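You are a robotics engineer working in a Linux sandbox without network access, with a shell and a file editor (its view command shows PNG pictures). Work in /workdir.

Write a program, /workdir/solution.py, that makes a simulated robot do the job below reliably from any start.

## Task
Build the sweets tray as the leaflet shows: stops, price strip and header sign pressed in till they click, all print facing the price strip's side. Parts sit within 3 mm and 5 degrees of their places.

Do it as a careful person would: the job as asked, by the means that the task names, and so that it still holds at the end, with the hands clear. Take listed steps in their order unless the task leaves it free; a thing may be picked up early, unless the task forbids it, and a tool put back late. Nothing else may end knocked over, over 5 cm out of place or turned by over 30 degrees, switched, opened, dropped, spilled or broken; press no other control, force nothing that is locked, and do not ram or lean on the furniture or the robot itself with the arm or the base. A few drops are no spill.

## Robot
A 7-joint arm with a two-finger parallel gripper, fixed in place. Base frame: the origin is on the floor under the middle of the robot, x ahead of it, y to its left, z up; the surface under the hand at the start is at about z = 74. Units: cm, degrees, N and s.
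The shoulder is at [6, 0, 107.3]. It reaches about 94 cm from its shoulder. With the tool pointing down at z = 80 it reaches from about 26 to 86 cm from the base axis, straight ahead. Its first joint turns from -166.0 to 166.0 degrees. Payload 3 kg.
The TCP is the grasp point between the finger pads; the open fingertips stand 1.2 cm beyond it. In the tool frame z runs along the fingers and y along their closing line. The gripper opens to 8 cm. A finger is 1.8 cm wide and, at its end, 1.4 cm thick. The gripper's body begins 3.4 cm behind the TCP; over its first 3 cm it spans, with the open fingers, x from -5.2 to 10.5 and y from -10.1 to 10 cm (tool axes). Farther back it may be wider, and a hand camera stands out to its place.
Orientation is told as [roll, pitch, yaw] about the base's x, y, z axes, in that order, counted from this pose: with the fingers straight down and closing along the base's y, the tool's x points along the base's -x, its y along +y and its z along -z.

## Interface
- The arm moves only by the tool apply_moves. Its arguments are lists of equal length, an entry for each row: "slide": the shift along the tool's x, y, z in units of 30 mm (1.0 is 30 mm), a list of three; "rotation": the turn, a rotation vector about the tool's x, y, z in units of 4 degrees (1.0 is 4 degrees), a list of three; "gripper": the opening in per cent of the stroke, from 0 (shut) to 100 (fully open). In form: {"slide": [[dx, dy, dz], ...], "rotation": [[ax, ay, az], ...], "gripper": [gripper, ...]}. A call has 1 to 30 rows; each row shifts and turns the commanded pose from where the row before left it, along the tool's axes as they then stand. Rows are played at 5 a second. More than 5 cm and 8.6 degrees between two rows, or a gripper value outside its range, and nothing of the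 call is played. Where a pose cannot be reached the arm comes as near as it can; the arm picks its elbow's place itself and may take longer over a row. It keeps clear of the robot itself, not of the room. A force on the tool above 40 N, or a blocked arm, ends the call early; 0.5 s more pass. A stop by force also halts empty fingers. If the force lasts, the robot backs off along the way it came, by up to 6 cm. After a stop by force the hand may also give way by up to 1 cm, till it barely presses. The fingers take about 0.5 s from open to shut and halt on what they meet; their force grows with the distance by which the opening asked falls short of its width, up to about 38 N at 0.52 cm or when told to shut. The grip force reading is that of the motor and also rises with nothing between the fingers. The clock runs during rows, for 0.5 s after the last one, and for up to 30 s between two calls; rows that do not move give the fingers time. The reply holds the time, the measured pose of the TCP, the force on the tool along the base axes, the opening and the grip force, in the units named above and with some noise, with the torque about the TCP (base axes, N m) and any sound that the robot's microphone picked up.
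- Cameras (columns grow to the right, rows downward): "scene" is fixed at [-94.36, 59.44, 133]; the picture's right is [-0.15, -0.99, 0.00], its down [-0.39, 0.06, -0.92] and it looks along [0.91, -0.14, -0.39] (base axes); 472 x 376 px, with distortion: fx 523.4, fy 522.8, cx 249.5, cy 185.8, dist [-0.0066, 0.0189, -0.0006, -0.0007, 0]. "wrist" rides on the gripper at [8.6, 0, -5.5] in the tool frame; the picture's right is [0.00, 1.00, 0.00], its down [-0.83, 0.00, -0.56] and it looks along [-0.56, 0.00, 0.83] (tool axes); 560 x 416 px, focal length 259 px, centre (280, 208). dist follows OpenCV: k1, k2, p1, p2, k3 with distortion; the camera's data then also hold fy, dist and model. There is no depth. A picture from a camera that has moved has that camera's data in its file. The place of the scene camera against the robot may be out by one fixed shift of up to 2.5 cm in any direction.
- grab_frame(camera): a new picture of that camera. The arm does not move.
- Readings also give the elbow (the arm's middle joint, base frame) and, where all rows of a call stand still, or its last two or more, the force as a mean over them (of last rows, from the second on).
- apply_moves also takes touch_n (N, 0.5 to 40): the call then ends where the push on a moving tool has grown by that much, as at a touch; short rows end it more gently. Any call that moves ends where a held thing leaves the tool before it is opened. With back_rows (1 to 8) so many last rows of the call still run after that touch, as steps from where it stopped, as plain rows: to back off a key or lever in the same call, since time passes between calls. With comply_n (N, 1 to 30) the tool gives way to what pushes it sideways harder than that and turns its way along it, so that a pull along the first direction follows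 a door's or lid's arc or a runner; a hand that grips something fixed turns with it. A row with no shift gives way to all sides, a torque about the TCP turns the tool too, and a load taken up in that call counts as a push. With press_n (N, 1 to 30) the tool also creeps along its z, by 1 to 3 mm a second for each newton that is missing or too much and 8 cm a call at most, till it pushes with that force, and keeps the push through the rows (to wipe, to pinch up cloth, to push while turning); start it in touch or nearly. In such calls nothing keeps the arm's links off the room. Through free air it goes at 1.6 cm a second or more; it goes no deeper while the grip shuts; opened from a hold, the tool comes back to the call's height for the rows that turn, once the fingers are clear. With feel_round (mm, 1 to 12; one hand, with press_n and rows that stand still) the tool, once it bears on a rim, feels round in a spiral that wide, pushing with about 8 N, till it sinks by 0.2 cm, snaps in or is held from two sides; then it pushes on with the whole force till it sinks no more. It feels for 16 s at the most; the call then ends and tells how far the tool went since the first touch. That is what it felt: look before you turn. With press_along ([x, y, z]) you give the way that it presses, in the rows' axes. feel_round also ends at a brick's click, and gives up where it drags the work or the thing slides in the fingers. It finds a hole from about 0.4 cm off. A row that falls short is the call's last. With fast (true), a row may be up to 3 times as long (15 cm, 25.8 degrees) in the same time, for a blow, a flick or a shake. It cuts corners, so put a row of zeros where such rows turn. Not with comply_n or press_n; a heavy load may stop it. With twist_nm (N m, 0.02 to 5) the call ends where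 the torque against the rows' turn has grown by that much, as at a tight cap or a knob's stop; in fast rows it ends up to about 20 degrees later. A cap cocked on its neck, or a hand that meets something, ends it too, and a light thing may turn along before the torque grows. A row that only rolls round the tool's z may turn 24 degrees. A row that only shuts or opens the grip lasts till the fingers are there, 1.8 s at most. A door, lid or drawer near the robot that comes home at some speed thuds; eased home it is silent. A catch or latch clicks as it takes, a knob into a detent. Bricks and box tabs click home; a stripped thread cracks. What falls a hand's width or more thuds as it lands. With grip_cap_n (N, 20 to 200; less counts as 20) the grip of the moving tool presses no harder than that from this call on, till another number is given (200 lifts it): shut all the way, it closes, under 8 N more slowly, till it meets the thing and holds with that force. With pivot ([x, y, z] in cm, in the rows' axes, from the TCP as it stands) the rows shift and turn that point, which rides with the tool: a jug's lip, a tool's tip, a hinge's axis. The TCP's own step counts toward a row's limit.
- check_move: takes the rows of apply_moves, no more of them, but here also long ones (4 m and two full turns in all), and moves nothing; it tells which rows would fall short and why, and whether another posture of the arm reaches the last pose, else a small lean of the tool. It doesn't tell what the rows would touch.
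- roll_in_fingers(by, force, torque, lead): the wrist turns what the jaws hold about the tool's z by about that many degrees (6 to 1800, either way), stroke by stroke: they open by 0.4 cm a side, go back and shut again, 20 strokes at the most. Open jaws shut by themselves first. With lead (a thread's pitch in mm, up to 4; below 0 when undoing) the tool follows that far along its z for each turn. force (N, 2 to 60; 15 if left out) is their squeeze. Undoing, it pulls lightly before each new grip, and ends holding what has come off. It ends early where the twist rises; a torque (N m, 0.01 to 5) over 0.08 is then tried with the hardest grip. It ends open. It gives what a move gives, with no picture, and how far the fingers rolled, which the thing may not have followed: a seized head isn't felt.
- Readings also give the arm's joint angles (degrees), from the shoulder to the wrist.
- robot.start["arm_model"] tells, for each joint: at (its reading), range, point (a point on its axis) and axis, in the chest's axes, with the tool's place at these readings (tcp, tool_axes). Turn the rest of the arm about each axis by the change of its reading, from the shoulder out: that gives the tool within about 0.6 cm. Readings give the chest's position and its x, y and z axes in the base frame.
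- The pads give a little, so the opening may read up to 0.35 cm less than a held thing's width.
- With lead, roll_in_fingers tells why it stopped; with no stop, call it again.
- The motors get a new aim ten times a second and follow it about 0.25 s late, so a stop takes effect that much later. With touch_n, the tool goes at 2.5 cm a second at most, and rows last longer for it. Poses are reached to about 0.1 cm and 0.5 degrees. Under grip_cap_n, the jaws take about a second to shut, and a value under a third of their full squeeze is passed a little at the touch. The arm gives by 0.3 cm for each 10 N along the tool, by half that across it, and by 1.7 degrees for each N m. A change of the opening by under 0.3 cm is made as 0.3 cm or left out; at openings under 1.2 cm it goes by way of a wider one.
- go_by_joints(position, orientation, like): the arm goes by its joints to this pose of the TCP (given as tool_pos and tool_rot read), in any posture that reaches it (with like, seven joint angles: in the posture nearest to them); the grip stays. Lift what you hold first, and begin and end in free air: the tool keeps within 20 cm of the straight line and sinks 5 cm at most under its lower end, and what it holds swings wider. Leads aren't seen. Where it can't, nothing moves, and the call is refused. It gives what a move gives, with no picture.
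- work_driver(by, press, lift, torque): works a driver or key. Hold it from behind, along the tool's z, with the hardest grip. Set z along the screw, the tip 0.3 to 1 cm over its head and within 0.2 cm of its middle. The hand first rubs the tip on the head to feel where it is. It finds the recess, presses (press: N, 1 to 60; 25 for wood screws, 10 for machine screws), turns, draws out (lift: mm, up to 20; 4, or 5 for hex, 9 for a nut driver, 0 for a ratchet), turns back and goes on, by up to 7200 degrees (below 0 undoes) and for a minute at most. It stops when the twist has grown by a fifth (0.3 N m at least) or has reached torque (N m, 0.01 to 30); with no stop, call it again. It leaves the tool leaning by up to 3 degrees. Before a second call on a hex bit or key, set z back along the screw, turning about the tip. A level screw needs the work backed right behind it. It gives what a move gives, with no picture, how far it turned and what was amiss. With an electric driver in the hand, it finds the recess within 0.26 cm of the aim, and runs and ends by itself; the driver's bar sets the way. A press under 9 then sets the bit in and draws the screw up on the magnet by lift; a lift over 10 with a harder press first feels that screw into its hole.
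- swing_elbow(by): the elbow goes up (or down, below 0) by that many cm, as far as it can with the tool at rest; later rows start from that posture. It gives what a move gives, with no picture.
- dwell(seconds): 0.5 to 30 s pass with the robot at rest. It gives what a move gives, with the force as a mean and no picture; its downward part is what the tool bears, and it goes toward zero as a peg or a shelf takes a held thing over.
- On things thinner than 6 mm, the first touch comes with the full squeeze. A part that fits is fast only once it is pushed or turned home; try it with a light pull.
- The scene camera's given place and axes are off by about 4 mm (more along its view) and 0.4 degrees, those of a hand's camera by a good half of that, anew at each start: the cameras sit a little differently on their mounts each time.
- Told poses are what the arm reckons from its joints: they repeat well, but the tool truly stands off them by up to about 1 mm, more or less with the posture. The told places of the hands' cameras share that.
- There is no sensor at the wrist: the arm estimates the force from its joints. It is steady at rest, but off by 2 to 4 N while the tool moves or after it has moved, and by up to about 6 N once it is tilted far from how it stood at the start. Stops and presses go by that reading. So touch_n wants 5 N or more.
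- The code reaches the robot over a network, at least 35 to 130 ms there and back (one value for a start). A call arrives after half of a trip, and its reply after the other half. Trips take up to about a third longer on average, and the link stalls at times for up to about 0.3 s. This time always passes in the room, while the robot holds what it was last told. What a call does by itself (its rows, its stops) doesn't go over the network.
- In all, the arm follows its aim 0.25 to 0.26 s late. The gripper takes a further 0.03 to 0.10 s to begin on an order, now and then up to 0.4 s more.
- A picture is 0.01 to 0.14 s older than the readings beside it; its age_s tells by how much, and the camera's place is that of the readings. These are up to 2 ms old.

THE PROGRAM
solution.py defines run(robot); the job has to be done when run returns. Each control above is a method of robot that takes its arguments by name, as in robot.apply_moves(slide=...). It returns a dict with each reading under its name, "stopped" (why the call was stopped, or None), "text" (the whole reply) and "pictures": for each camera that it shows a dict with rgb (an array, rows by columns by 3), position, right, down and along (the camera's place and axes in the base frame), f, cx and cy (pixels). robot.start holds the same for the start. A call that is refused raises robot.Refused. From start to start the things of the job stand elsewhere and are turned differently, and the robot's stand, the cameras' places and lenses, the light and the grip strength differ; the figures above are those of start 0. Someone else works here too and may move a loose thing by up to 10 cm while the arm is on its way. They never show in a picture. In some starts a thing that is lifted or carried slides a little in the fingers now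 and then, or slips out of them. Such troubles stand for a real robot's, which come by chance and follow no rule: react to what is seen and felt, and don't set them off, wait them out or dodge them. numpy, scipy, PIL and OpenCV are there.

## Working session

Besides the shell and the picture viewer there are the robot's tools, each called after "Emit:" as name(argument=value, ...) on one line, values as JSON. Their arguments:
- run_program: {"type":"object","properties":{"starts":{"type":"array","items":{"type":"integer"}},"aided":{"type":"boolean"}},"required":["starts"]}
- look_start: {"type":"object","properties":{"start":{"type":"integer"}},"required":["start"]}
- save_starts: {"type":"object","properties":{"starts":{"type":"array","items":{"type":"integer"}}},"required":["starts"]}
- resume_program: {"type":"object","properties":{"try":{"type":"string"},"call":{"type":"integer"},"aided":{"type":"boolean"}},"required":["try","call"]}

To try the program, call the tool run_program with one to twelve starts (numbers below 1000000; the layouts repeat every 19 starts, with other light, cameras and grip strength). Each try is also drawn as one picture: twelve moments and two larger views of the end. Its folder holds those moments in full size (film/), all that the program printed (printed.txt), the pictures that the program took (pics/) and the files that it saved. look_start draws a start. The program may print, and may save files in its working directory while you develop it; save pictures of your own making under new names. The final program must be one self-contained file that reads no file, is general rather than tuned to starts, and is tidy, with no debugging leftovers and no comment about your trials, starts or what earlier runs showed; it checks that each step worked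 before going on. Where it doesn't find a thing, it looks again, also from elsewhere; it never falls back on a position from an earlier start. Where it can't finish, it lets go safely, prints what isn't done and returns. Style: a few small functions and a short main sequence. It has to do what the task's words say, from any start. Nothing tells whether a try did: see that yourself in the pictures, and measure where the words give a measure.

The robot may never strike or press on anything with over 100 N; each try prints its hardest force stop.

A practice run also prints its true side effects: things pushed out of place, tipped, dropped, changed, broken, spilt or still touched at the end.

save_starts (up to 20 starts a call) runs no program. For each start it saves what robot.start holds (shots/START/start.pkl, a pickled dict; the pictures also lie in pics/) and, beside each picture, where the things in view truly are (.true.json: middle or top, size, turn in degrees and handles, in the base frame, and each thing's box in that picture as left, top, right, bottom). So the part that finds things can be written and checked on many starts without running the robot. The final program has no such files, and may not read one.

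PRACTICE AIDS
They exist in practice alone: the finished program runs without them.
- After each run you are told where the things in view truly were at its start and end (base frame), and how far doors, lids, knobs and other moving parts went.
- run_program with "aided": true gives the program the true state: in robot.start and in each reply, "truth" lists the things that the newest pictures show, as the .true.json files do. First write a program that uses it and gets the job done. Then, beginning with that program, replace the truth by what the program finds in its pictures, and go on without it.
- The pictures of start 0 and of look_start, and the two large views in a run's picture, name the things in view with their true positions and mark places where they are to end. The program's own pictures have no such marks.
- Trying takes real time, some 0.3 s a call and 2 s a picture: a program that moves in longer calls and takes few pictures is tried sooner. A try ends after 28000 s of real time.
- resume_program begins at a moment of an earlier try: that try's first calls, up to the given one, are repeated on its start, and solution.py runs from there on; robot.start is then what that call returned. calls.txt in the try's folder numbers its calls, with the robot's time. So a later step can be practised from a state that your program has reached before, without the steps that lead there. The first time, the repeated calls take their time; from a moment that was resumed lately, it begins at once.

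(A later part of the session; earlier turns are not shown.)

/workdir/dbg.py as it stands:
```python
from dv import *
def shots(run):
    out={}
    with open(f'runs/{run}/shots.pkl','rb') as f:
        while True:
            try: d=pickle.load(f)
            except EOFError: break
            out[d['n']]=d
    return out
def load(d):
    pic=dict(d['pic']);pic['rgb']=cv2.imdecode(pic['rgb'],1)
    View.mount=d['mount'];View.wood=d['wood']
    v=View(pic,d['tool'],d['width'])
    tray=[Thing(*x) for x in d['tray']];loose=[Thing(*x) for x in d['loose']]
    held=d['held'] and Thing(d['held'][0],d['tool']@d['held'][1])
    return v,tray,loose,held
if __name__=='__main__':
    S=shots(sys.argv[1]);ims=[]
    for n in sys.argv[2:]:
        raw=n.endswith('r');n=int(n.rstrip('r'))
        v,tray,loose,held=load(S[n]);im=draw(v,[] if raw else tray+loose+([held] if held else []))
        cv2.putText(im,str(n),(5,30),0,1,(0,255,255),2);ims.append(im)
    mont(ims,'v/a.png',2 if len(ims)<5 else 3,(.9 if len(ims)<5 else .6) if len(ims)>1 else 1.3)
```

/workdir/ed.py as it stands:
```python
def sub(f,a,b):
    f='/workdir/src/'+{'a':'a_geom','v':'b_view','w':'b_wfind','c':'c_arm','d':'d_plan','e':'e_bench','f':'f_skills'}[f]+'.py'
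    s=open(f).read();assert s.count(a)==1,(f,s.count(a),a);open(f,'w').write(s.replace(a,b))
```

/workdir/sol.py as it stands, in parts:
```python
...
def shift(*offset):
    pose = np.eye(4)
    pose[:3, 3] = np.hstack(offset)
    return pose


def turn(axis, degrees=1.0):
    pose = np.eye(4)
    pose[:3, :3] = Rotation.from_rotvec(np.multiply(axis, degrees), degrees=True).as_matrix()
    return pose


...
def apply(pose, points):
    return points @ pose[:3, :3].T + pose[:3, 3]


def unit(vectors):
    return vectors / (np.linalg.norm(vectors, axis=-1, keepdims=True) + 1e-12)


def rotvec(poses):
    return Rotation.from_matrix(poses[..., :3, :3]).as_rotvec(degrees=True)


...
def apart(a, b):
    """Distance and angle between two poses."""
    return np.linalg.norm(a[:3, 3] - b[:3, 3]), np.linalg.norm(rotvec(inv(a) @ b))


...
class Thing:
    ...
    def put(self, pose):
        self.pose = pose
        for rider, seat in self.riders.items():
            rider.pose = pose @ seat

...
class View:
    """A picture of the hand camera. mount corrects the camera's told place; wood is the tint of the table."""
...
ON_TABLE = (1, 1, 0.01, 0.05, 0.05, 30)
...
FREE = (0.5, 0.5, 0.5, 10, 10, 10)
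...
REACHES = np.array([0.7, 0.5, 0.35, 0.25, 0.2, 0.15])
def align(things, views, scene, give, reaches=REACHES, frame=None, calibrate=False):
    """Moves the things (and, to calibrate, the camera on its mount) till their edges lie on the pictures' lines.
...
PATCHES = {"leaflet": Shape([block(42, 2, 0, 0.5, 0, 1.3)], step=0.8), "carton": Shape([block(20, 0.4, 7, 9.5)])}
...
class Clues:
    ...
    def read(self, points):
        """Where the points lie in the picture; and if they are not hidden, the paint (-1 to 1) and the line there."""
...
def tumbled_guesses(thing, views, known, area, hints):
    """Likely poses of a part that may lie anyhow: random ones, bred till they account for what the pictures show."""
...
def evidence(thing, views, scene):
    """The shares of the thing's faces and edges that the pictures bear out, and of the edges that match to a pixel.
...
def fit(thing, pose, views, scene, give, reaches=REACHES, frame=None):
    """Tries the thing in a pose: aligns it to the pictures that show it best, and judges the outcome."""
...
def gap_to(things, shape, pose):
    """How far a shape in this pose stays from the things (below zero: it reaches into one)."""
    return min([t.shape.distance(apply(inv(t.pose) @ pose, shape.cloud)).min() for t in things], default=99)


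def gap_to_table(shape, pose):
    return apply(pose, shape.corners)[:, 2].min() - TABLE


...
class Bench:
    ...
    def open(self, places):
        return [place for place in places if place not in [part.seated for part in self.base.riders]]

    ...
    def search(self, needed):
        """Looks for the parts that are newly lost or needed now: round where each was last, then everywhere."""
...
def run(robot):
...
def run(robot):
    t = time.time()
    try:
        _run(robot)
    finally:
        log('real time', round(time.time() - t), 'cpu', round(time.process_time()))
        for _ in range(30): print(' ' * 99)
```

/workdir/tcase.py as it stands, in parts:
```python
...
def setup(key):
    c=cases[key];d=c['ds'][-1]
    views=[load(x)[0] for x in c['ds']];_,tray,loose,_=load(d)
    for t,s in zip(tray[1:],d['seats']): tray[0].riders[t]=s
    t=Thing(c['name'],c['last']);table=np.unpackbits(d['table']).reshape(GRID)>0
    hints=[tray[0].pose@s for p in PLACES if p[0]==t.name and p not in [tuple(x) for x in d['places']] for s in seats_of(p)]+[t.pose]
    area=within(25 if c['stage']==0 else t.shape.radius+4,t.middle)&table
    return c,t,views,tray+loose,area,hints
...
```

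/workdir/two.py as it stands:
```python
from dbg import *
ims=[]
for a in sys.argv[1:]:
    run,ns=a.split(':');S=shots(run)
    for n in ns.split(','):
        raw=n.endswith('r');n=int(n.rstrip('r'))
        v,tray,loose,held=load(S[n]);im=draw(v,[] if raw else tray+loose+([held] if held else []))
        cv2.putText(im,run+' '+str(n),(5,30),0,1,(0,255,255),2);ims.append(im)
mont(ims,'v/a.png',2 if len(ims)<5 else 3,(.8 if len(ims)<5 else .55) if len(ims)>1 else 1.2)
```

View /workdir/v/a.png

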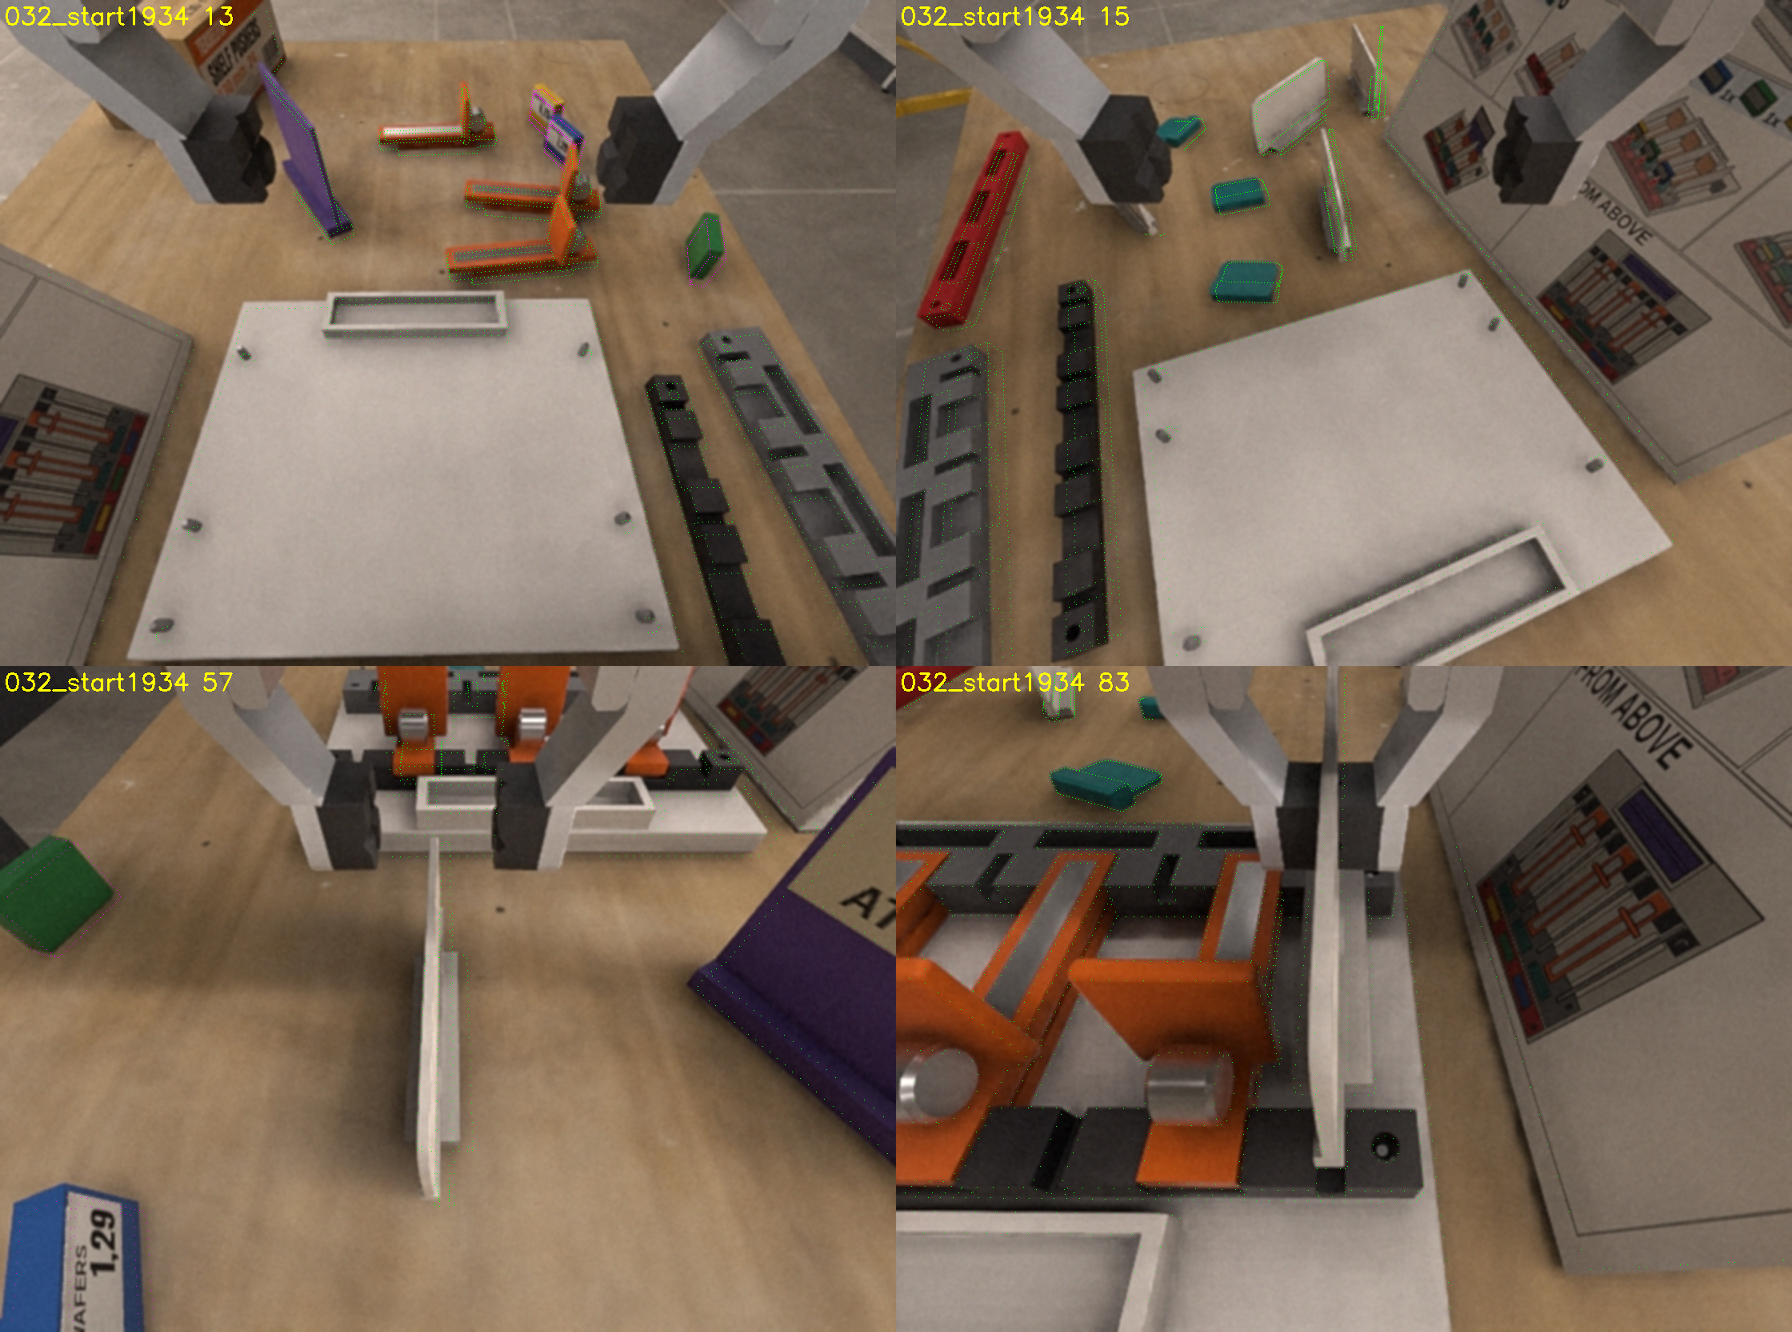

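```bash
cd /workdir && export OMP_NUM_THREADS=1 OPENBLAS_NUM_THREADS=1 && cat > t27.py <<'E'
from dbg import *
import re,glob
sol.log=lambda *a:None
def prep(run):
    n=int(re.search(r'p(\d+)\] mount',open(f'runs/{run}/printed.txt').read())[1])
    S={}
    with open(f'runs/{run}/shots.pkl','rb') as f:
        for k in range(n): d=pickle.load(f);S[d['n']]=d
    views=[load(S[k])[0] for k in range(1,n+1)];_,tray,loose,_=load(S[n])
    return S,views,tray+loose
def go(run):
    S,views,things=prep(run);parts=[t for t in things if t.name not in PATCHES];out=run+'\n'
    for k in range(4):
        t0=time.time();align(parts,views,things,ON_TABLE,np.r_[REACHES,REACHES[3:]],calibrate=True)
        e=[evidence(t,views,things) for t in parts]
        out+=f'   {View.mount[:3,3]} {rotvec(View.mount)} {np.mean(e,0)} {time.time()-t0:.0f}s\n'
    return out
if __name__=='__main__':
    from multiprocessing import Pool
    for o in Pool(2).map(go,sys.argv[1:],1): print(o,end='')
E
python t27.py 032_start1934 031_start1934 023_start1901 023_start1913 032_start4004 032_start4010
```

```text
032_start1934
   [-0.06 -0.1   0.29] [ 0.09 -0.18 -0.2 ] [0.86 0.66 0.75] 3s
   [-0.27 -0.2   0.31] [ 0.1  -0.21 -0.05] [0.87 0.79 0.83] 2s
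   [-0.27 -0.2   0.31] [ 0.1  -0.2  -0.05] [0.87 0.79 0.83] 2s
   [-0.27 -0.2   0.31] [ 0.1  -0.2  -0.05] [0.87 0.79 0.84] 2s
031_start1934
   [-0.15 -0.14  0.28] [ 0.09 -0.15 -0.15] [0.87 0.69 0.76] 3s
   [-0.28 -0.19  0.3 ] [ 0.11 -0.18 -0.06] [0.87 0.79 0.83] 2s
   [-0.28 -0.19  0.3 ] [ 0.11 -0.18 -0.06] [0.88 0.79 0.83] 2s
   [-0.28 -0.19  0.3 ] [ 0.1  -0.18 -0.06] [0.88 0.8  0.84] 2s
023_start1901
   [-0.23  0.23  0.04] [ 0.2   0.02 -0.16] [0.91 0.82 0.85] 3s
   [-0.23  0.23  0.04] [ 0.2   0.02 -0.16] [0.91 0.82 0.85] 2s
   [-0.23  0.23  0.04] [ 0.2   0.02 -0.16] [0.91 0.82 0.85] 2s
   [-0.23  0.23  0.04] [ 0.2   0.02 -0.16] [0.91 0.82 0.85] 2s
023_start1913
   [-0.03  0.05 -0.4 ] [0.06 0.33 0.24] [0.89 0.66 0.73] 3s
   [-0.03  0.05 -0.4 ] [0.06 0.34 0.24] [0.89 0.66 0.73] 2s
   [-0.03  0.04 -0.4 ] [0.05 0.34 0.25] [0.9  0.67 0.73] 2s
   [-0.03  0.04 -0.4 ] [0.06 0.34 0.25] [0.9  0.67 0.74] 2s
032_start4004
   [0.06 0.15 0.46] [-0.07 -0.12  0.08] [0.91 0.82 0.86] 3s
   [0.06 0.16 0.46] [-0.06 -0.12  0.08] [0.91 0.82 0.86] 2s
   [0.06 0.16 0.46] [-0.06 -0.12  0.08] [0.91 0.82 0.86] 2s
   [0.06 0.16 0.46] [-0.06 -0.12  0.08] [0.91 0.82 0.86] 2s
032_start4010
   [ 0.05  0.03 -0.43] [ 0.06 -0.3  -0.  ] [0.89 0.77 0.82] 2s
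   [ 0.05  0.03 -0.43] [ 0.05 -0.3  -0.01] [0.89 0.77 0.82] 2s
   [ 0.05  0.03 -0.43] [ 0.05 -0.3  -0.01] [0.9  0.77 0.82] 2s
   [ 0.05  0.03 -0.42] [ 0.05 -0.3  -0.01] [0.9  0.77 0.82] 2s
```

```bash
cd /workdir && export OMP_NUM_THREADS=1 OPENBLAS_NUM_THREADS=1 && cat > t28.py <<'E'
from t27 import *
SCH={'old':[np.r_[REACHES,REACHES[3:]]],'3x':[REACHES]*3,'wide':[2*REACHES,REACHES,REACHES],'wide1':[np.r_[2*REACHES,REACHES,REACHES]]}
def go(run):
    S,views,things=prep(run);parts=[t for t in things if t.name not in PATCHES]
    for k in range(3): align(parts,views,things,ON_TABLE,REACHES,calibrate=True)
    true=View.mount;P=[t.pose for t in parts];rng=np.random.default_rng(len(run)+int(run[-1]));out=run
    for trial in range(3):
        a=rng.uniform(0,6.3);bad=true@shift(.5*np.cos(a),.5*np.sin(a),rng.uniform(-.5,.5))@turn(unit(rng.normal(size=3)),.5)
        View.mount=bad
        for t,p in zip(parts,P): t.put(p)
        for t in parts: t.put(fit(t,t.pose,views[:12],[u for u in things if u is not t],ON_TABLE,REACHES*1.3).pose)
        Q=[t.pose for t in parts]
        out+=' |'
        for name,sch in SCH.items():
            View.mount=bad
            for t,p in zip(parts,Q): t.put(p)
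            for r in sch: align(parts,views,things,ON_TABLE,r,calibrate=True)
            out+=f' {name} {apart(View.mount,true)[0]:.2f}/{max(apart(t.pose,p)[0] for t,p in zip(parts,P)):.1f}'
    return out
if __name__=='__main__':
    from multiprocessing import Pool
    for o in Pool(2).map(go,sys.argv[1:],1): print(o)
E
time python t28.py 032_start1934 023_start1901 023_start1913 032_start4004 032_start4010 032_start4005 019_start33 019_start34
```

```text
032_start1934 | old 0.00/0.6 3x 0.00/0.8 wide 0.00/0.8 wide1 0.00/0.8 | old 0.42/0.5 3x 0.01/0.8 wide 0.00/0.8 wide1 0.00/0.8 | old 0.00/0.8 3x 0.00/0.8 wide 0.00/0.8 wide1 0.00/0.8
023_start1901 | old 0.00/0.0 3x 0.00/0.0 wide 0.00/0.0 wide1 0.00/0.0 | old 0.00/0.0 3x 0.00/0.0 wide 0.00/0.0 wide1 0.00/0.0 | old 0.33/0.5 3x 0.00/0.9 wide 0.00/0.0 wide1 0.00/0.0
023_start1913 | old 0.00/0.3 3x 0.00/0.3 wide 0.01/0.3 wide1 0.00/0.3 | old 0.19/0.3 3x 0.01/0.3 wide 0.01/0.3 wide1 0.01/0.3 | old 0.01/0.1 3x 0.01/0.1 wide 0.01/0.3 wide1 0.00/0.3
032_start4004 | old 0.01/0.0 3x 0.00/0.0 wide 0.00/0.0 wide1 0.00/0.0 | old 0.51/0.6 3x 0.00/1.2 wide 0.00/0.5 wide1 0.00/0.5 | old 0.00/0.0 3x 0.00/0.0 wide 0.00/0.0 wide1 0.00/0.0
032_start4010 | old 0.25/0.3 3x 0.00/0.0 wide 0.01/0.0 wide1 0.00/0.0 | old 0.00/0.0 3x 0.00/0.0 wide 0.00/0.0 wide1 0.00/0.0 | old 0.24/0.2 3x 0.00/0.0 wide 0.01/0.0 wide1 0.01/0.0
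032_start4005 | old 0.01/0.0 3x 0.01/0.0 wide 0.01/0.0 wide1 0.01/0.0 | old 0.01/0.0 3x 0.01/0.0 wide 0.01/0.0 wide1 0.01/0.0 | old 0.01/0.0 3x 0.01/0.0 wide 0.01/0.0 wide1 0.01/0.0
019_start33 | old 0.00/0.0 3x 0.00/0.0 wide 0.00/0.0 wide1 0.00/0.0 | old 0.00/0.0 3x 0.00/0.0 wide 0.00/0.0 wide1 0.00/0.0 | old 0.35/0.4 3x 0.00/0.0 wide 0.00/0.0 wide1 0.00/0.0
019_start34 | old 0.01/0.0 3x 0.01/0.0 wide 0.01/0.0 wide1 0.01/0.0 | old 0.00/0.0 3x 0.00/0.0 wide 0.01/0.0 wide1 0.00/0.0 | old 0.50/0.6 3x 0.00/0.0 wide 0.01/0.0 wide1 0.00/0.0
real	3m5.797s
user	6m3.636s
sys	0m0.414s
```

```bash
cd /workdir && grep -vE "travel|^ *$| see " runs/032_start4005/printed.txt | awk '/TESTDROP wide/{f=1} f' | cut -c1-200 | head -40
```

```text
[  122 p18] TESTDROP wide rail back [ 9.98 -0.29  0.  ] height 3.8
[  127 p18] TROUBLE  []
Trying again: test drop.
[  127 p18] LOST wide rail
[  148 p22]   detect wide rail 7 [2.9  0.98 0.92]
[  148 p22]   found wide rail [ 70.2  -6.6  76.6 180.   -0.    0.    1. ] ('wide rail', 0, -6.15, 0) err [0.  0.2 0. ] tilt 0/0
[  148 p22] LOST wide rail
[  172 p26]   detect wide rail 8 [2.88 0.96 0.91]
[  172 p26]   found wide rail [ 70.2  -6.6  76.6 180.   -0.    0.    1. ] ('wide rail', 0, -6.15, 0) err [0.  0.2 0. ] tilt 0/0
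[  172 p26] MOVE narrow rail [ 52.7  -4.2  74.8 -90.4   0.   -0.    1. ] cost 8.5 grip [9.2 0.  2. ] 2.0 lean 0 skew (0, 0) ('narrow rail', 0, 5.9, 0)
[  197 p28]   gripped 1.92 2.0 37.7 [-0.8, 0.6, -0.5] [ 0.03 -0.01 -0.03 -0.1  -0.09  0.04]
[  206 p29]   in hand [-0.06  0.07  0.03 -0.03 -0.3  -0.03] [1.19 0.95 0.93 0.89]  w 1.92 err [ 0.1  0.1 -0.1] tilt 1/0
[  208 p30]   in hand [-0.04  0.08  0.01 -0.03 -0.32  0.04] [1.17 0.95 0.95 0.87]  w 1.92 err [0.1 0.2 0. ] tilt 0/0
[  208 p30]   aimed [ 0.04  0.02  0.02 -0.34 -0.12 -0.2 ]
[  211 p30]   inserted left 0.02 False [ 0.01 -0.    0.01 -0.04 -0.12 -0.1 ] [-2.9, 1.9, 5.8] []
[  216 p31]   check narrow rail [ 0.02  0.    0.01  0.   -0.02  0.04] [2.92 0.97 0.96] [2.91 0.96 0.96]
[  216 p31] MOVE pusher [ 59.5 -36.8  76.9  82.5  -0.   -0.    1. ] cost 3.6 grip [0.   3.   5.15] 0.54 lean 0 skew (0, 0) ('pusher', -7.0, 0.4, 0)
[  232 p33]   gripped 0.54 0.54 38.5 [0.0, 1.1, 0.6] [ 0.04 -0.02 -0.1   0.3   0.4  -0.18]
[  240 p33] TESTDROP pusher back [ 0.63  0.61 -0.  ] height 3.8
[  246 p33] TROUBLE  []
Trying again: test drop.
[  246 p33] LOST pusher
[  265 p37]   detect pusher 9 [2.72 0.87 0.86]
[  265 p37]   found pusher [ 77.2 -13.2  78.7 180.   -0.    0.    1. ] ('pusher', -7.0, 0.4, 0) err [0.  0.2 0. ] tilt 0/0
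[  265 p37] LOST pusher
[  288 p41]   detect pusher 12 [2.76 0.9  0.86]
[  288 p41]   found pusher [ 77.3 -13.2  78.7 180.   -0.    0.    1. ] ('pusher', -7.0, 0.4, 0) err [0.1 0.2 0. ] tilt 0/0
[  288 p41] MOVE pusher [ 68.7 -47.7  76.9  93.9  -0.   -0.    1. ] cost 4.0 grip [0.   3.   5.15] 0.54 lean 0 skew (0, 0) ('pusher', 0.0, 0.4, 0)
[  309 p43]   gripped 0.54 0.54 38.4 [-1.3, -0.4, 0.6] [-0.05  0.08 -0.03 -0.1  -0.3  -0.3 ]
[  319 p44]   in hand [ 0.03 -0.01 -0.05  0.04  0.19  0.18] [1.14 0.9  0.86 0.8 ]  w 0.57 err [0.  0.1 0. ] tilt 0/0
[  321 p45]   in hand [ 0.05 -0.03 -0.03  0.06  0.19  0.2 ] [1.14 0.9  0.85 0.8 ]  w 0.57 err [0.  0.2 0. ] tilt 0/1
[  321 p45]   aimed [ 0.08  0.05  0.04  0.12 -0.23  0.03]
[  325 p45]   inserted left 0.01 False [-0.07  0.04  0.01  0.02 -0.23  0.03] [-2.3, 1.1, 4.4] []
[  328 p46]   check pusher [-0.05  0.02  0.03 -0.02  0.    0.1 ] [2.69 0.86 0.82] [2.08 0.69 0.41]
[  328 p46] MOVE pusher [ 61.4 -29.   76.9  95.9  -0.    0.    1. ] cost 4.0 grip [-1.    3.    5.15] 0.54 lean 0 skew (0, 0) ('pusher', 7.0, 0.4, 0)
[  348 p48]   gripped 0.57 0.54 37.8 [-2.0, 1.5, 1.1] [-0.    0.05 -0.02 -0.2   0.31  0.5 ]
[  356 p49]   in hand [-0.01  0.08 -0.02 -0.05 -0.03  0.16] [1.17 0.89 0.89 0.82]  w 0.54 err [0.  0.1 0. ] tilt 0/0
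[  359 p50]   in hand [-0.01  0.09 -0.03 -0.06 -0.1   0.14] [1.17 0.88 0.88 0.82]  w 0.54 err [0.  0.2 0. ] tilt 0/0
[  359 p50]   aimed [-0.03 -0.04 -0.02 -0.18 -0.01 -0.11]
[  362 p50]   inserted left 0.04 False [-0.02  0.04  0.05 -0.08 -0.   -0.11] [-2.7, 2.0, 5.9] []
```

```bash
cd /workdir && python - <<'E'
from ed import sub
sub('e','np.r_[REACHES, REACHES[3:]], calibrate=True)','np.r_[2 * REACHES, REACHES, REACHES], calibrate=True)')
E
grep -vE "travel|^ *$" runs/032_start4005/printed.txt | awk '/TESTDROP stop/{f=1} f' | cut -c1-200 | head -36
```

```text
[  661 p85] TESTDROP stop back [ 0.18 -0.45  0.  ] height 7.5
[  666 p85] TROUBLE  []
Trying again: test drop.
[  666 p85] LOST stop
[  690 p89]   detect stop 14 [2.78 0.98 0.9 ]
[  690 p89]   found stop [  77.2   -8.    78.  -177.2   -0.    -1.    -0.1] None err [0.  0.2 0. ] tilt 98/97
[  690 p89] LOST stop
[  715 p93]   detect stop 13 [2.86 0.99 0.87]
[  715 p93]   found stop [  77.3   -8.    78.  -177.1   -0.    -1.    -0.1] None err [0.1 0.2 0. ] tilt 98/97
[  715 p93] MOVE stop [  77.3   -8.    78.  -177.1   -0.    -1.    -0.1] cost 19.6 grip [ 0.   -1.12  1.  ] 5.0 lean 2 skew (11, 0) ('stage', array([ 0.  , -0.99, -0.13]))
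[  752 p95]   gripped 5.4 5.0 38.3 [-14.4, -0.4, 4.3] [ 0.02 -0.33 -0.06  0.6   0.11  0.65]
[  762 p96]   in hand [-0.11 -0.    1.48  0.25 27.22 -0.1 ] [0.48 0.96 0.35 0.22] ('SLID', array([0.5 , 0.15, 0.42, 0.53])) w 5.25 err [-0.1  1.2 -2. ] tilt 125/94
[  765 p96]   set down True [-1.0, 1.7, 2.0] 0.79
[  768 p96]   found stop [ 64.5 -36.   74.5 180.    0.   -1.   -0.1] None err [ 0.1  0.6 -2.6] tilt 98/94
[  768 p97]   see stop show 0.59 paint 0.81 edges 0.27 moved 0.14 0.5 True err [-0.4  0.6 -0.4] tilt 98/98
[  768 p97] LOST stop
[  768 p97] TROUBLE  []
Trying again: the stop is not where it was.
[  791 p101]   see base show 0.30 paint 0.82 edges 0.54 moved 0.31 0.3 False err [-0.1  0.2  0.3] tilt 0/0
[  791 p101]   detect stop 20 [2.45 0.9  0.55]
[  791 p101]   found stop [  65.   -36.6   74.5 -164.3    0.    -1.    -0.1] None err [ 0.1  0.1 -0.4] tilt 98/98
[  791 p101] LOST stop
[  816 p105]   detect stop 18 [2.27 0.8  0.48]
[  816 p105]   found stop [  65.   -36.6   74.6 -164.4    0.    -1.    -0.1] None err [ 0.1  0.1 -0.3] tilt 98/98
[  816 p105] MOVE stop [  65.   -36.6   74.6 -164.4    0.    -1.    -0.1] cost 15.1 grip [ 0.   -0.87  1.  ] 5.0 lean 2 skew (0, 0) ('stage', array([ 0.  , -0.99, -0.13]))
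[  841 p106] TROUBLE  ["stopped in row 19: the force on the tool changed by as much as was asked; the commanded pose now lies on the row's line, as far along as the tool got"]
Trying again: the hand met something on its way to the stop.
[  844 p106] MOVE stop [  64.9  -36.4   74.6 -167.3    0.    -1.    -0.1] cost 15.1 grip [ 0.   -0.87  1.  ] 5.0 lean 2 skew (0, 0) ('stage', array([ 0.  , -0.99, -0.13]))
[  861 p107]   see stop show 0.58 paint 0.94 edges 0.38 moved 0.27 3.0 True err [ 0.   0.1 -0.3] tilt 98/98
[  861 p107] LOST stop
[  861 p107] TROUBLE  []
Trying again: the stop is not where it was.
[  884 p111]   detect stop 20 [2.51 0.91 0.61]
[  884 p111]   found stop [  65.   -36.6   74.6 -164.1    0.    -1.    -0.1] None err [ 0.   0.1 -0.3] tilt 98/98
[  884 p111] LOST stop
[  908 p115]   detect stop 19 [2.25 0.8  0.46]
```

```bash
cd /workdir && python two.py 032_start4005:94,95,96,97,104,106; grep -vE "travel|^ *$" runs/032_start4005/printed.txt | awk '/p115\] +detect/{f=1} f' | cut -c1-160 | head -12
```

```text
[  908 p115]   detect stop 19 [2.25 0.8  0.46]
[  908 p115]   found stop [  65.   -36.6   74.6 -164.1    0.    -1.    -0.1] None err [ 0.   0.1 -0.3] tilt 98/98
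[  908 p115] MOVE stop [  65.   -36.6   74.6 -164.1    0.    -1.    -0.1] cost 15.4 grip [ 0.   -1.12  1.  ] 5.0 lean 2 skew (0, 0) ('stage', array([ 0.  , -0.9
[  934 p116] TROUBLE  ["stopped in row 20: the force on the tool changed by as much as was asked; the commanded pose now lies on the row's line, as far along as
Trying again: the hand met something on its way to the stop.
[  937 p116] MOVE stop [  65.   -36.5   74.6 -167.3    0.    -1.    -0.1] cost 16.0 grip [ 0.   -1.26  2.2 ] 5.0 lean 2 skew (0, 0) ('stage', array([ 0.  , -0.9
[  950 p117] TROUBLE  ["stopped in row 17: the force on the tool changed by as much as was asked; the commanded pose now lies on the row's line, as far along as
Trying again: the hand met something on its way to the stop.
[  954 p117] MOVE stop [  65.   -36.5   74.6 -168.1    0.    -1.    -0.1] cost 16.0 grip [ 0.   -1.26  2.2 ] 5.0 lean 2 skew (0, 0) ('stage', array([ 0.  , -0.9
[  974 p118] TROUBLE  ["stopped in row 13: the force on the tool changed by as much as was asked; the commanded pose now lies on the row's line, as far along as
Trying again: the hand met something on its way to the stop.
[  978 p118] MOVE stop [  65.2  -36.5   74.6 -162.4    0.    -1.    -0.1] cost 16.2 grip [ 0.   -0.87  1.  ] 5.0 lean 14 skew (0, 0) ('stage', array([ 0.  , -0.
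```

View /workdir/v/a.png

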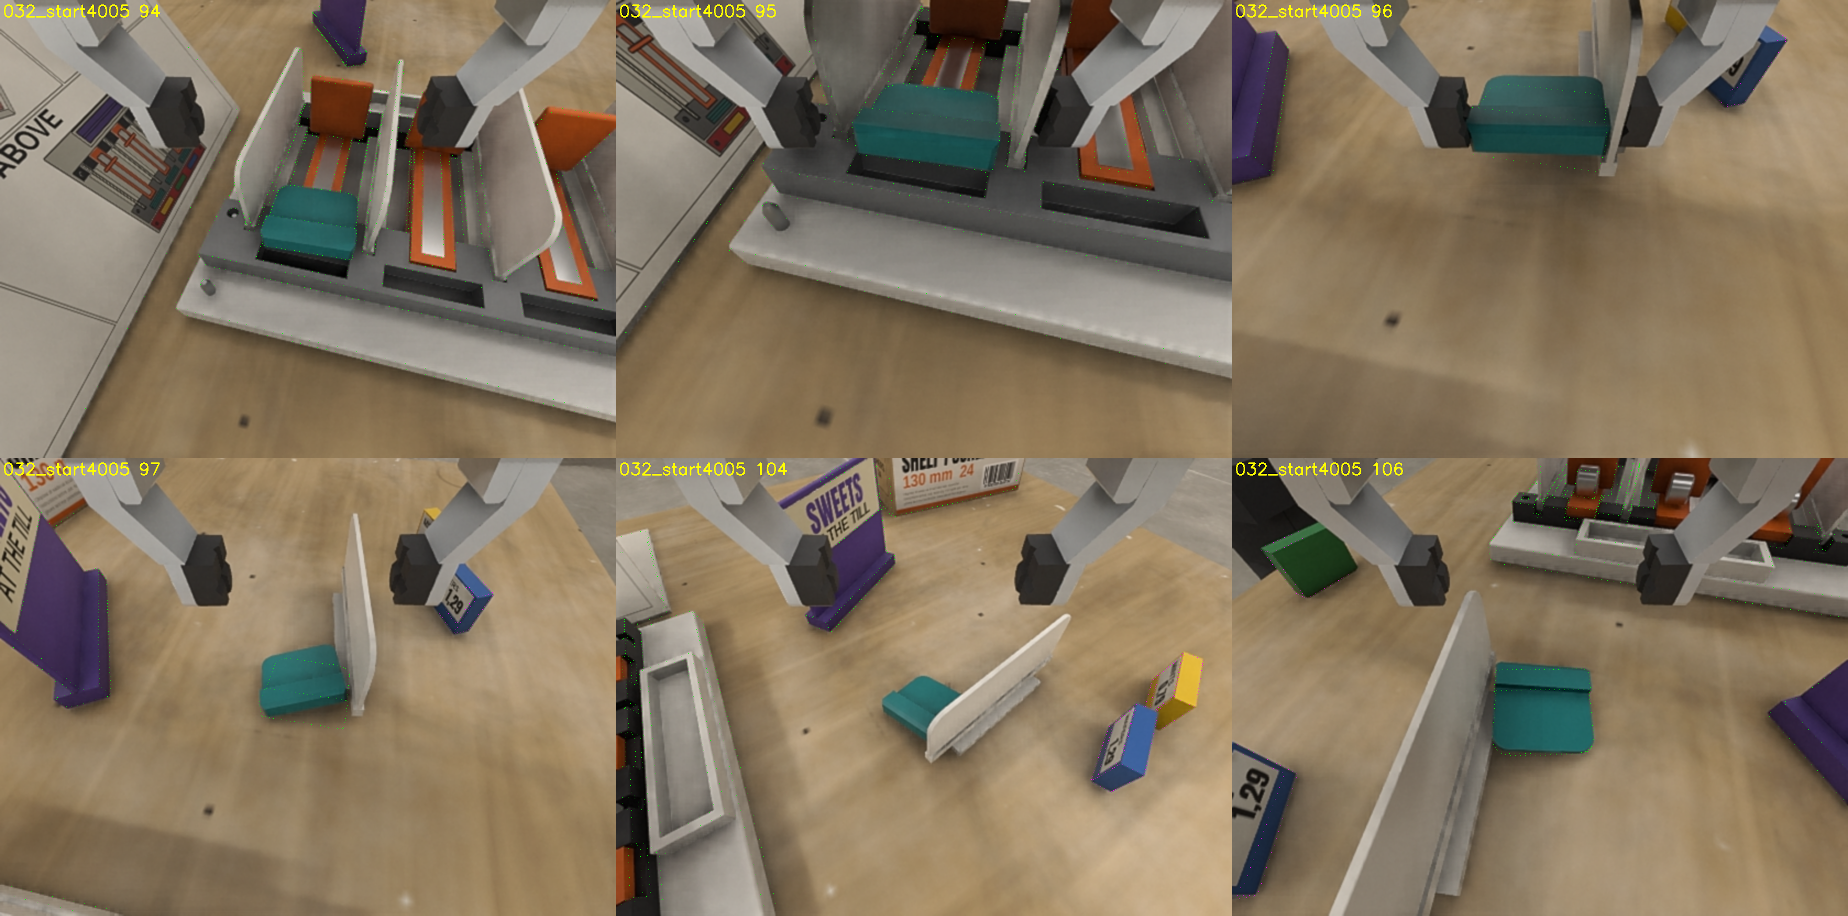

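```bash
cd /workdir && grep -vE "travel|^ *$" runs/032_start4009/printed.txt | awk '/TESTDROP divider/{f=1} f' | cut -c1-170 | grep -vE "in hand|aimed|gripped|check|inserted" | head -32;  grep -vE "travel|^ *$" runs/032_start4009/printed.txt | awk '/left the tool/{f=1} f' | cut -c1-170 | grep -vE "in hand|aimed|gripped|check|inserted" | head -16
```

```text
[  734 p110] TESTDROP divider back [0.18 0.04 0.  ] height 7.699999999999999
[  740 p110] TROUBLE  []
Trying again: test drop.
[  740 p110] LOST divider
[  748 p110]   twist 31.0 [60.5, 21.5, 31.0, 100.7, -12.5, 61.2, -161.9]
[  761 p114]   detect stop 9 None
[  801 p123]   twist 37.1 [61.2, 5.4, 37.1, 108.6, -3.6, 67.3, 2.3]
[  801 p124]   detect stop 15 None
[  824 p125]   twist 30.9 [58.4, 21.7, 30.9, 100.5, -12.4, 61.1, 8.1]
[  836 p128]   detect divider 18 [2.32 0.99 0.37]
[  836 p128]   found divider [ 10.8  66.2  74.6 -53.2  -1.   -0.   -0.2] None err [ 0.   0.  -0.6] tilt 99/86
[  836 p128] LOST divider
[  859 p132]   detect divider 21 [2.08 0.99 0.3 ]
[  897 p140]   twist 25.2 [47.5, 4.6, 25.2, 108.9, -1.9, 66.6, 1.5]
[  902 p141]   twist 38.4 [60.0, 5.5, 38.4, 108.8, -3.7, 67.1, 2.8]
[  902 p142]   detect divider 18 [2.71 0.96 0.75]
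[  902 p142]   found divider [ 38.8  52.   78.9 -45.    0.   -0.    1. ] ('divider', 3.5, 0.4, 0) err [0.1 0.  0. ] tilt 0/0
[  902 p142] LOST divider
[  932 p146]   detect divider 13 [2.6  0.95 0.79]
[  932 p146]   found divider [ 38.8  52.   78.9 -45.    0.   -0.    1. ] ('divider', 3.5, 0.4, 0) err [0.1 0.  0. ] tilt 0/0
[  953 p150]   detect divider 3 [2.09 0.87 0.23]
[  953 p150]   found divider [ 33.8  56.9  78.9 135.   -0.    0.    1. ] ('divider', 10.5, 0.4, 0) err [-4.9  4.9  0. ] tilt 0/0
[  953 p150] LOST divider
[  979 p154]   detect divider 3 [2.09 0.84 0.25]
[ 1021 p163]   twist 35.5 [62.7, 5.3, 35.5, 108.6, -3.2, 67.5, 2.1]
[ 1021 p164]   detect divider 14 [2.37 0.96 0.46]
[ 1021 p164]   found divider [ 11.   66.3  74.6 126.7  -1.    0.   -0.2] None err [ 0.2  0.1 -0.6] tilt 99/86
[ 1021 p164] LOST divider
[ 1058 p168]   detect divider 17 [2.01 0.99 0.31]
[ 1058 p168] TROUBLE  []
Trying again: the divider is not to be found.
[ 1083 p171]   twist 26.3 [111.4, 20.4, -26.3, 101.2, 10.2, 60.8, 73.7]
[  475 p67] TROUBLE  ['stopped in row 5: the held thing left the tool; the commanded pose is now the measured one']
Trying again: the arm was stopped on its way (stopped in row 5: the held thing left the tool; the commanded pose is now the measured one).
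[  475 p67] LOST divider
[  493 p71]   see stop show 0.41 paint 0.10 edges 0.18 moved 0.17 0.8 False err [ 0.  -0.1  0. ] tilt 98/94
[  493 p71] LOST stop
[  493 p71]   detect divider 20 [2.22 0.99 0.32]
[  493 p71]   found divider [ 10.8  66.2  74.6 126.6   1.    0.   -0.2] None err [ 0.   0.  -0.6] tilt 99/86
[  493 p71] LOST divider
[  518 p75]   detect divider 20 [2.05 0.97 0.29]
[  562 p84]   twist 37.1 [61.2, 5.9, 37.1, 108.2, -3.8, 67.5, 2.8]
[  562 p85]   detect divider 18 [2.38 0.96 0.47]
[  562 p85]   found divider [ 11.   66.3  74.6 126.6  -1.    0.   -0.2] None err [ 0.2  0.1 -0.6] tilt 99/86
[  562 p85] LOST divider
[  603 p89]   detect divider 18 [2.03 0.99 0.33]
[  603 p89] MOVE divider [ 29.1  71.4  77.1 141.7  -0.   -0.    1. ] cost 3.6 grip [0.  0.  5.3] 0.3 lean 0 skew (0, 0) ('divider', -3.5, 0.4, 0)
[  658 p98]   detect stop 8 None
```

```bash
cd /workdir && export OMP_NUM_THREADS=1 OPENBLAS_NUM_THREADS=1 && python two.py 032_start4009:72r,73r,74r,75; cat > t24.py <<'E'
from tcase import *
for key in [k for k in cases if k[0].endswith('4009') and k[1] in (71,75)]:
    c,t,views,known,area,hints=setup(key)
    u=c['truth'][0];print(key,u['centre'],t.middle,[x['centre'] for x in c['truth']],[(k.name,k.middle) for k in known if k.name=='stop'])
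    for p in tumbled_guesses(t,views,known,area,hints)[:6]:
        g=fit(t,p,views,known,FREE);g=fit(t,g.pose,views,known,FREE)
        print('  ',np.array(g[:3]),round(gap_to(known,t.shape,g.pose),2),gap_to_table(t.shape,g.pose).round(2),apply(g.pose,t.shape.middle))
E
python t24.py
```

```text
('032_start4009', 71) [10.8, 66.2, 75.2] [13.98 62.17 82.99] [[10.8, 66.2, 75.2]] [('stop', array([14.92, 50.96, 74.47])), ('stop', array([11.29, 78.83, 74.47])), ('stop', array([ 8.34, 66.05, 74.47]))]
   [2.73 1.   0.74] -0.01 -0.02 [10.83 66.12 75.25]
   [2.73 1.   0.74] -0.01 -0.02 [10.83 66.12 75.25]
   [2.73 1.   0.74] -0.03 -0.02 [10.83 66.12 75.25]
('032_start4009', 75) [10.8, 66.2, 75.2] [10.83 66.16 74.63] [[10.8, 66.2, 75.2]] [('stop', array([14.89, 51.01, 74.47])), ('stop', array([11.29, 78.82, 74.47]))]
   [2.85 1.   0.87] 4.03 0.06 [10.83 66.11 75.26]
```

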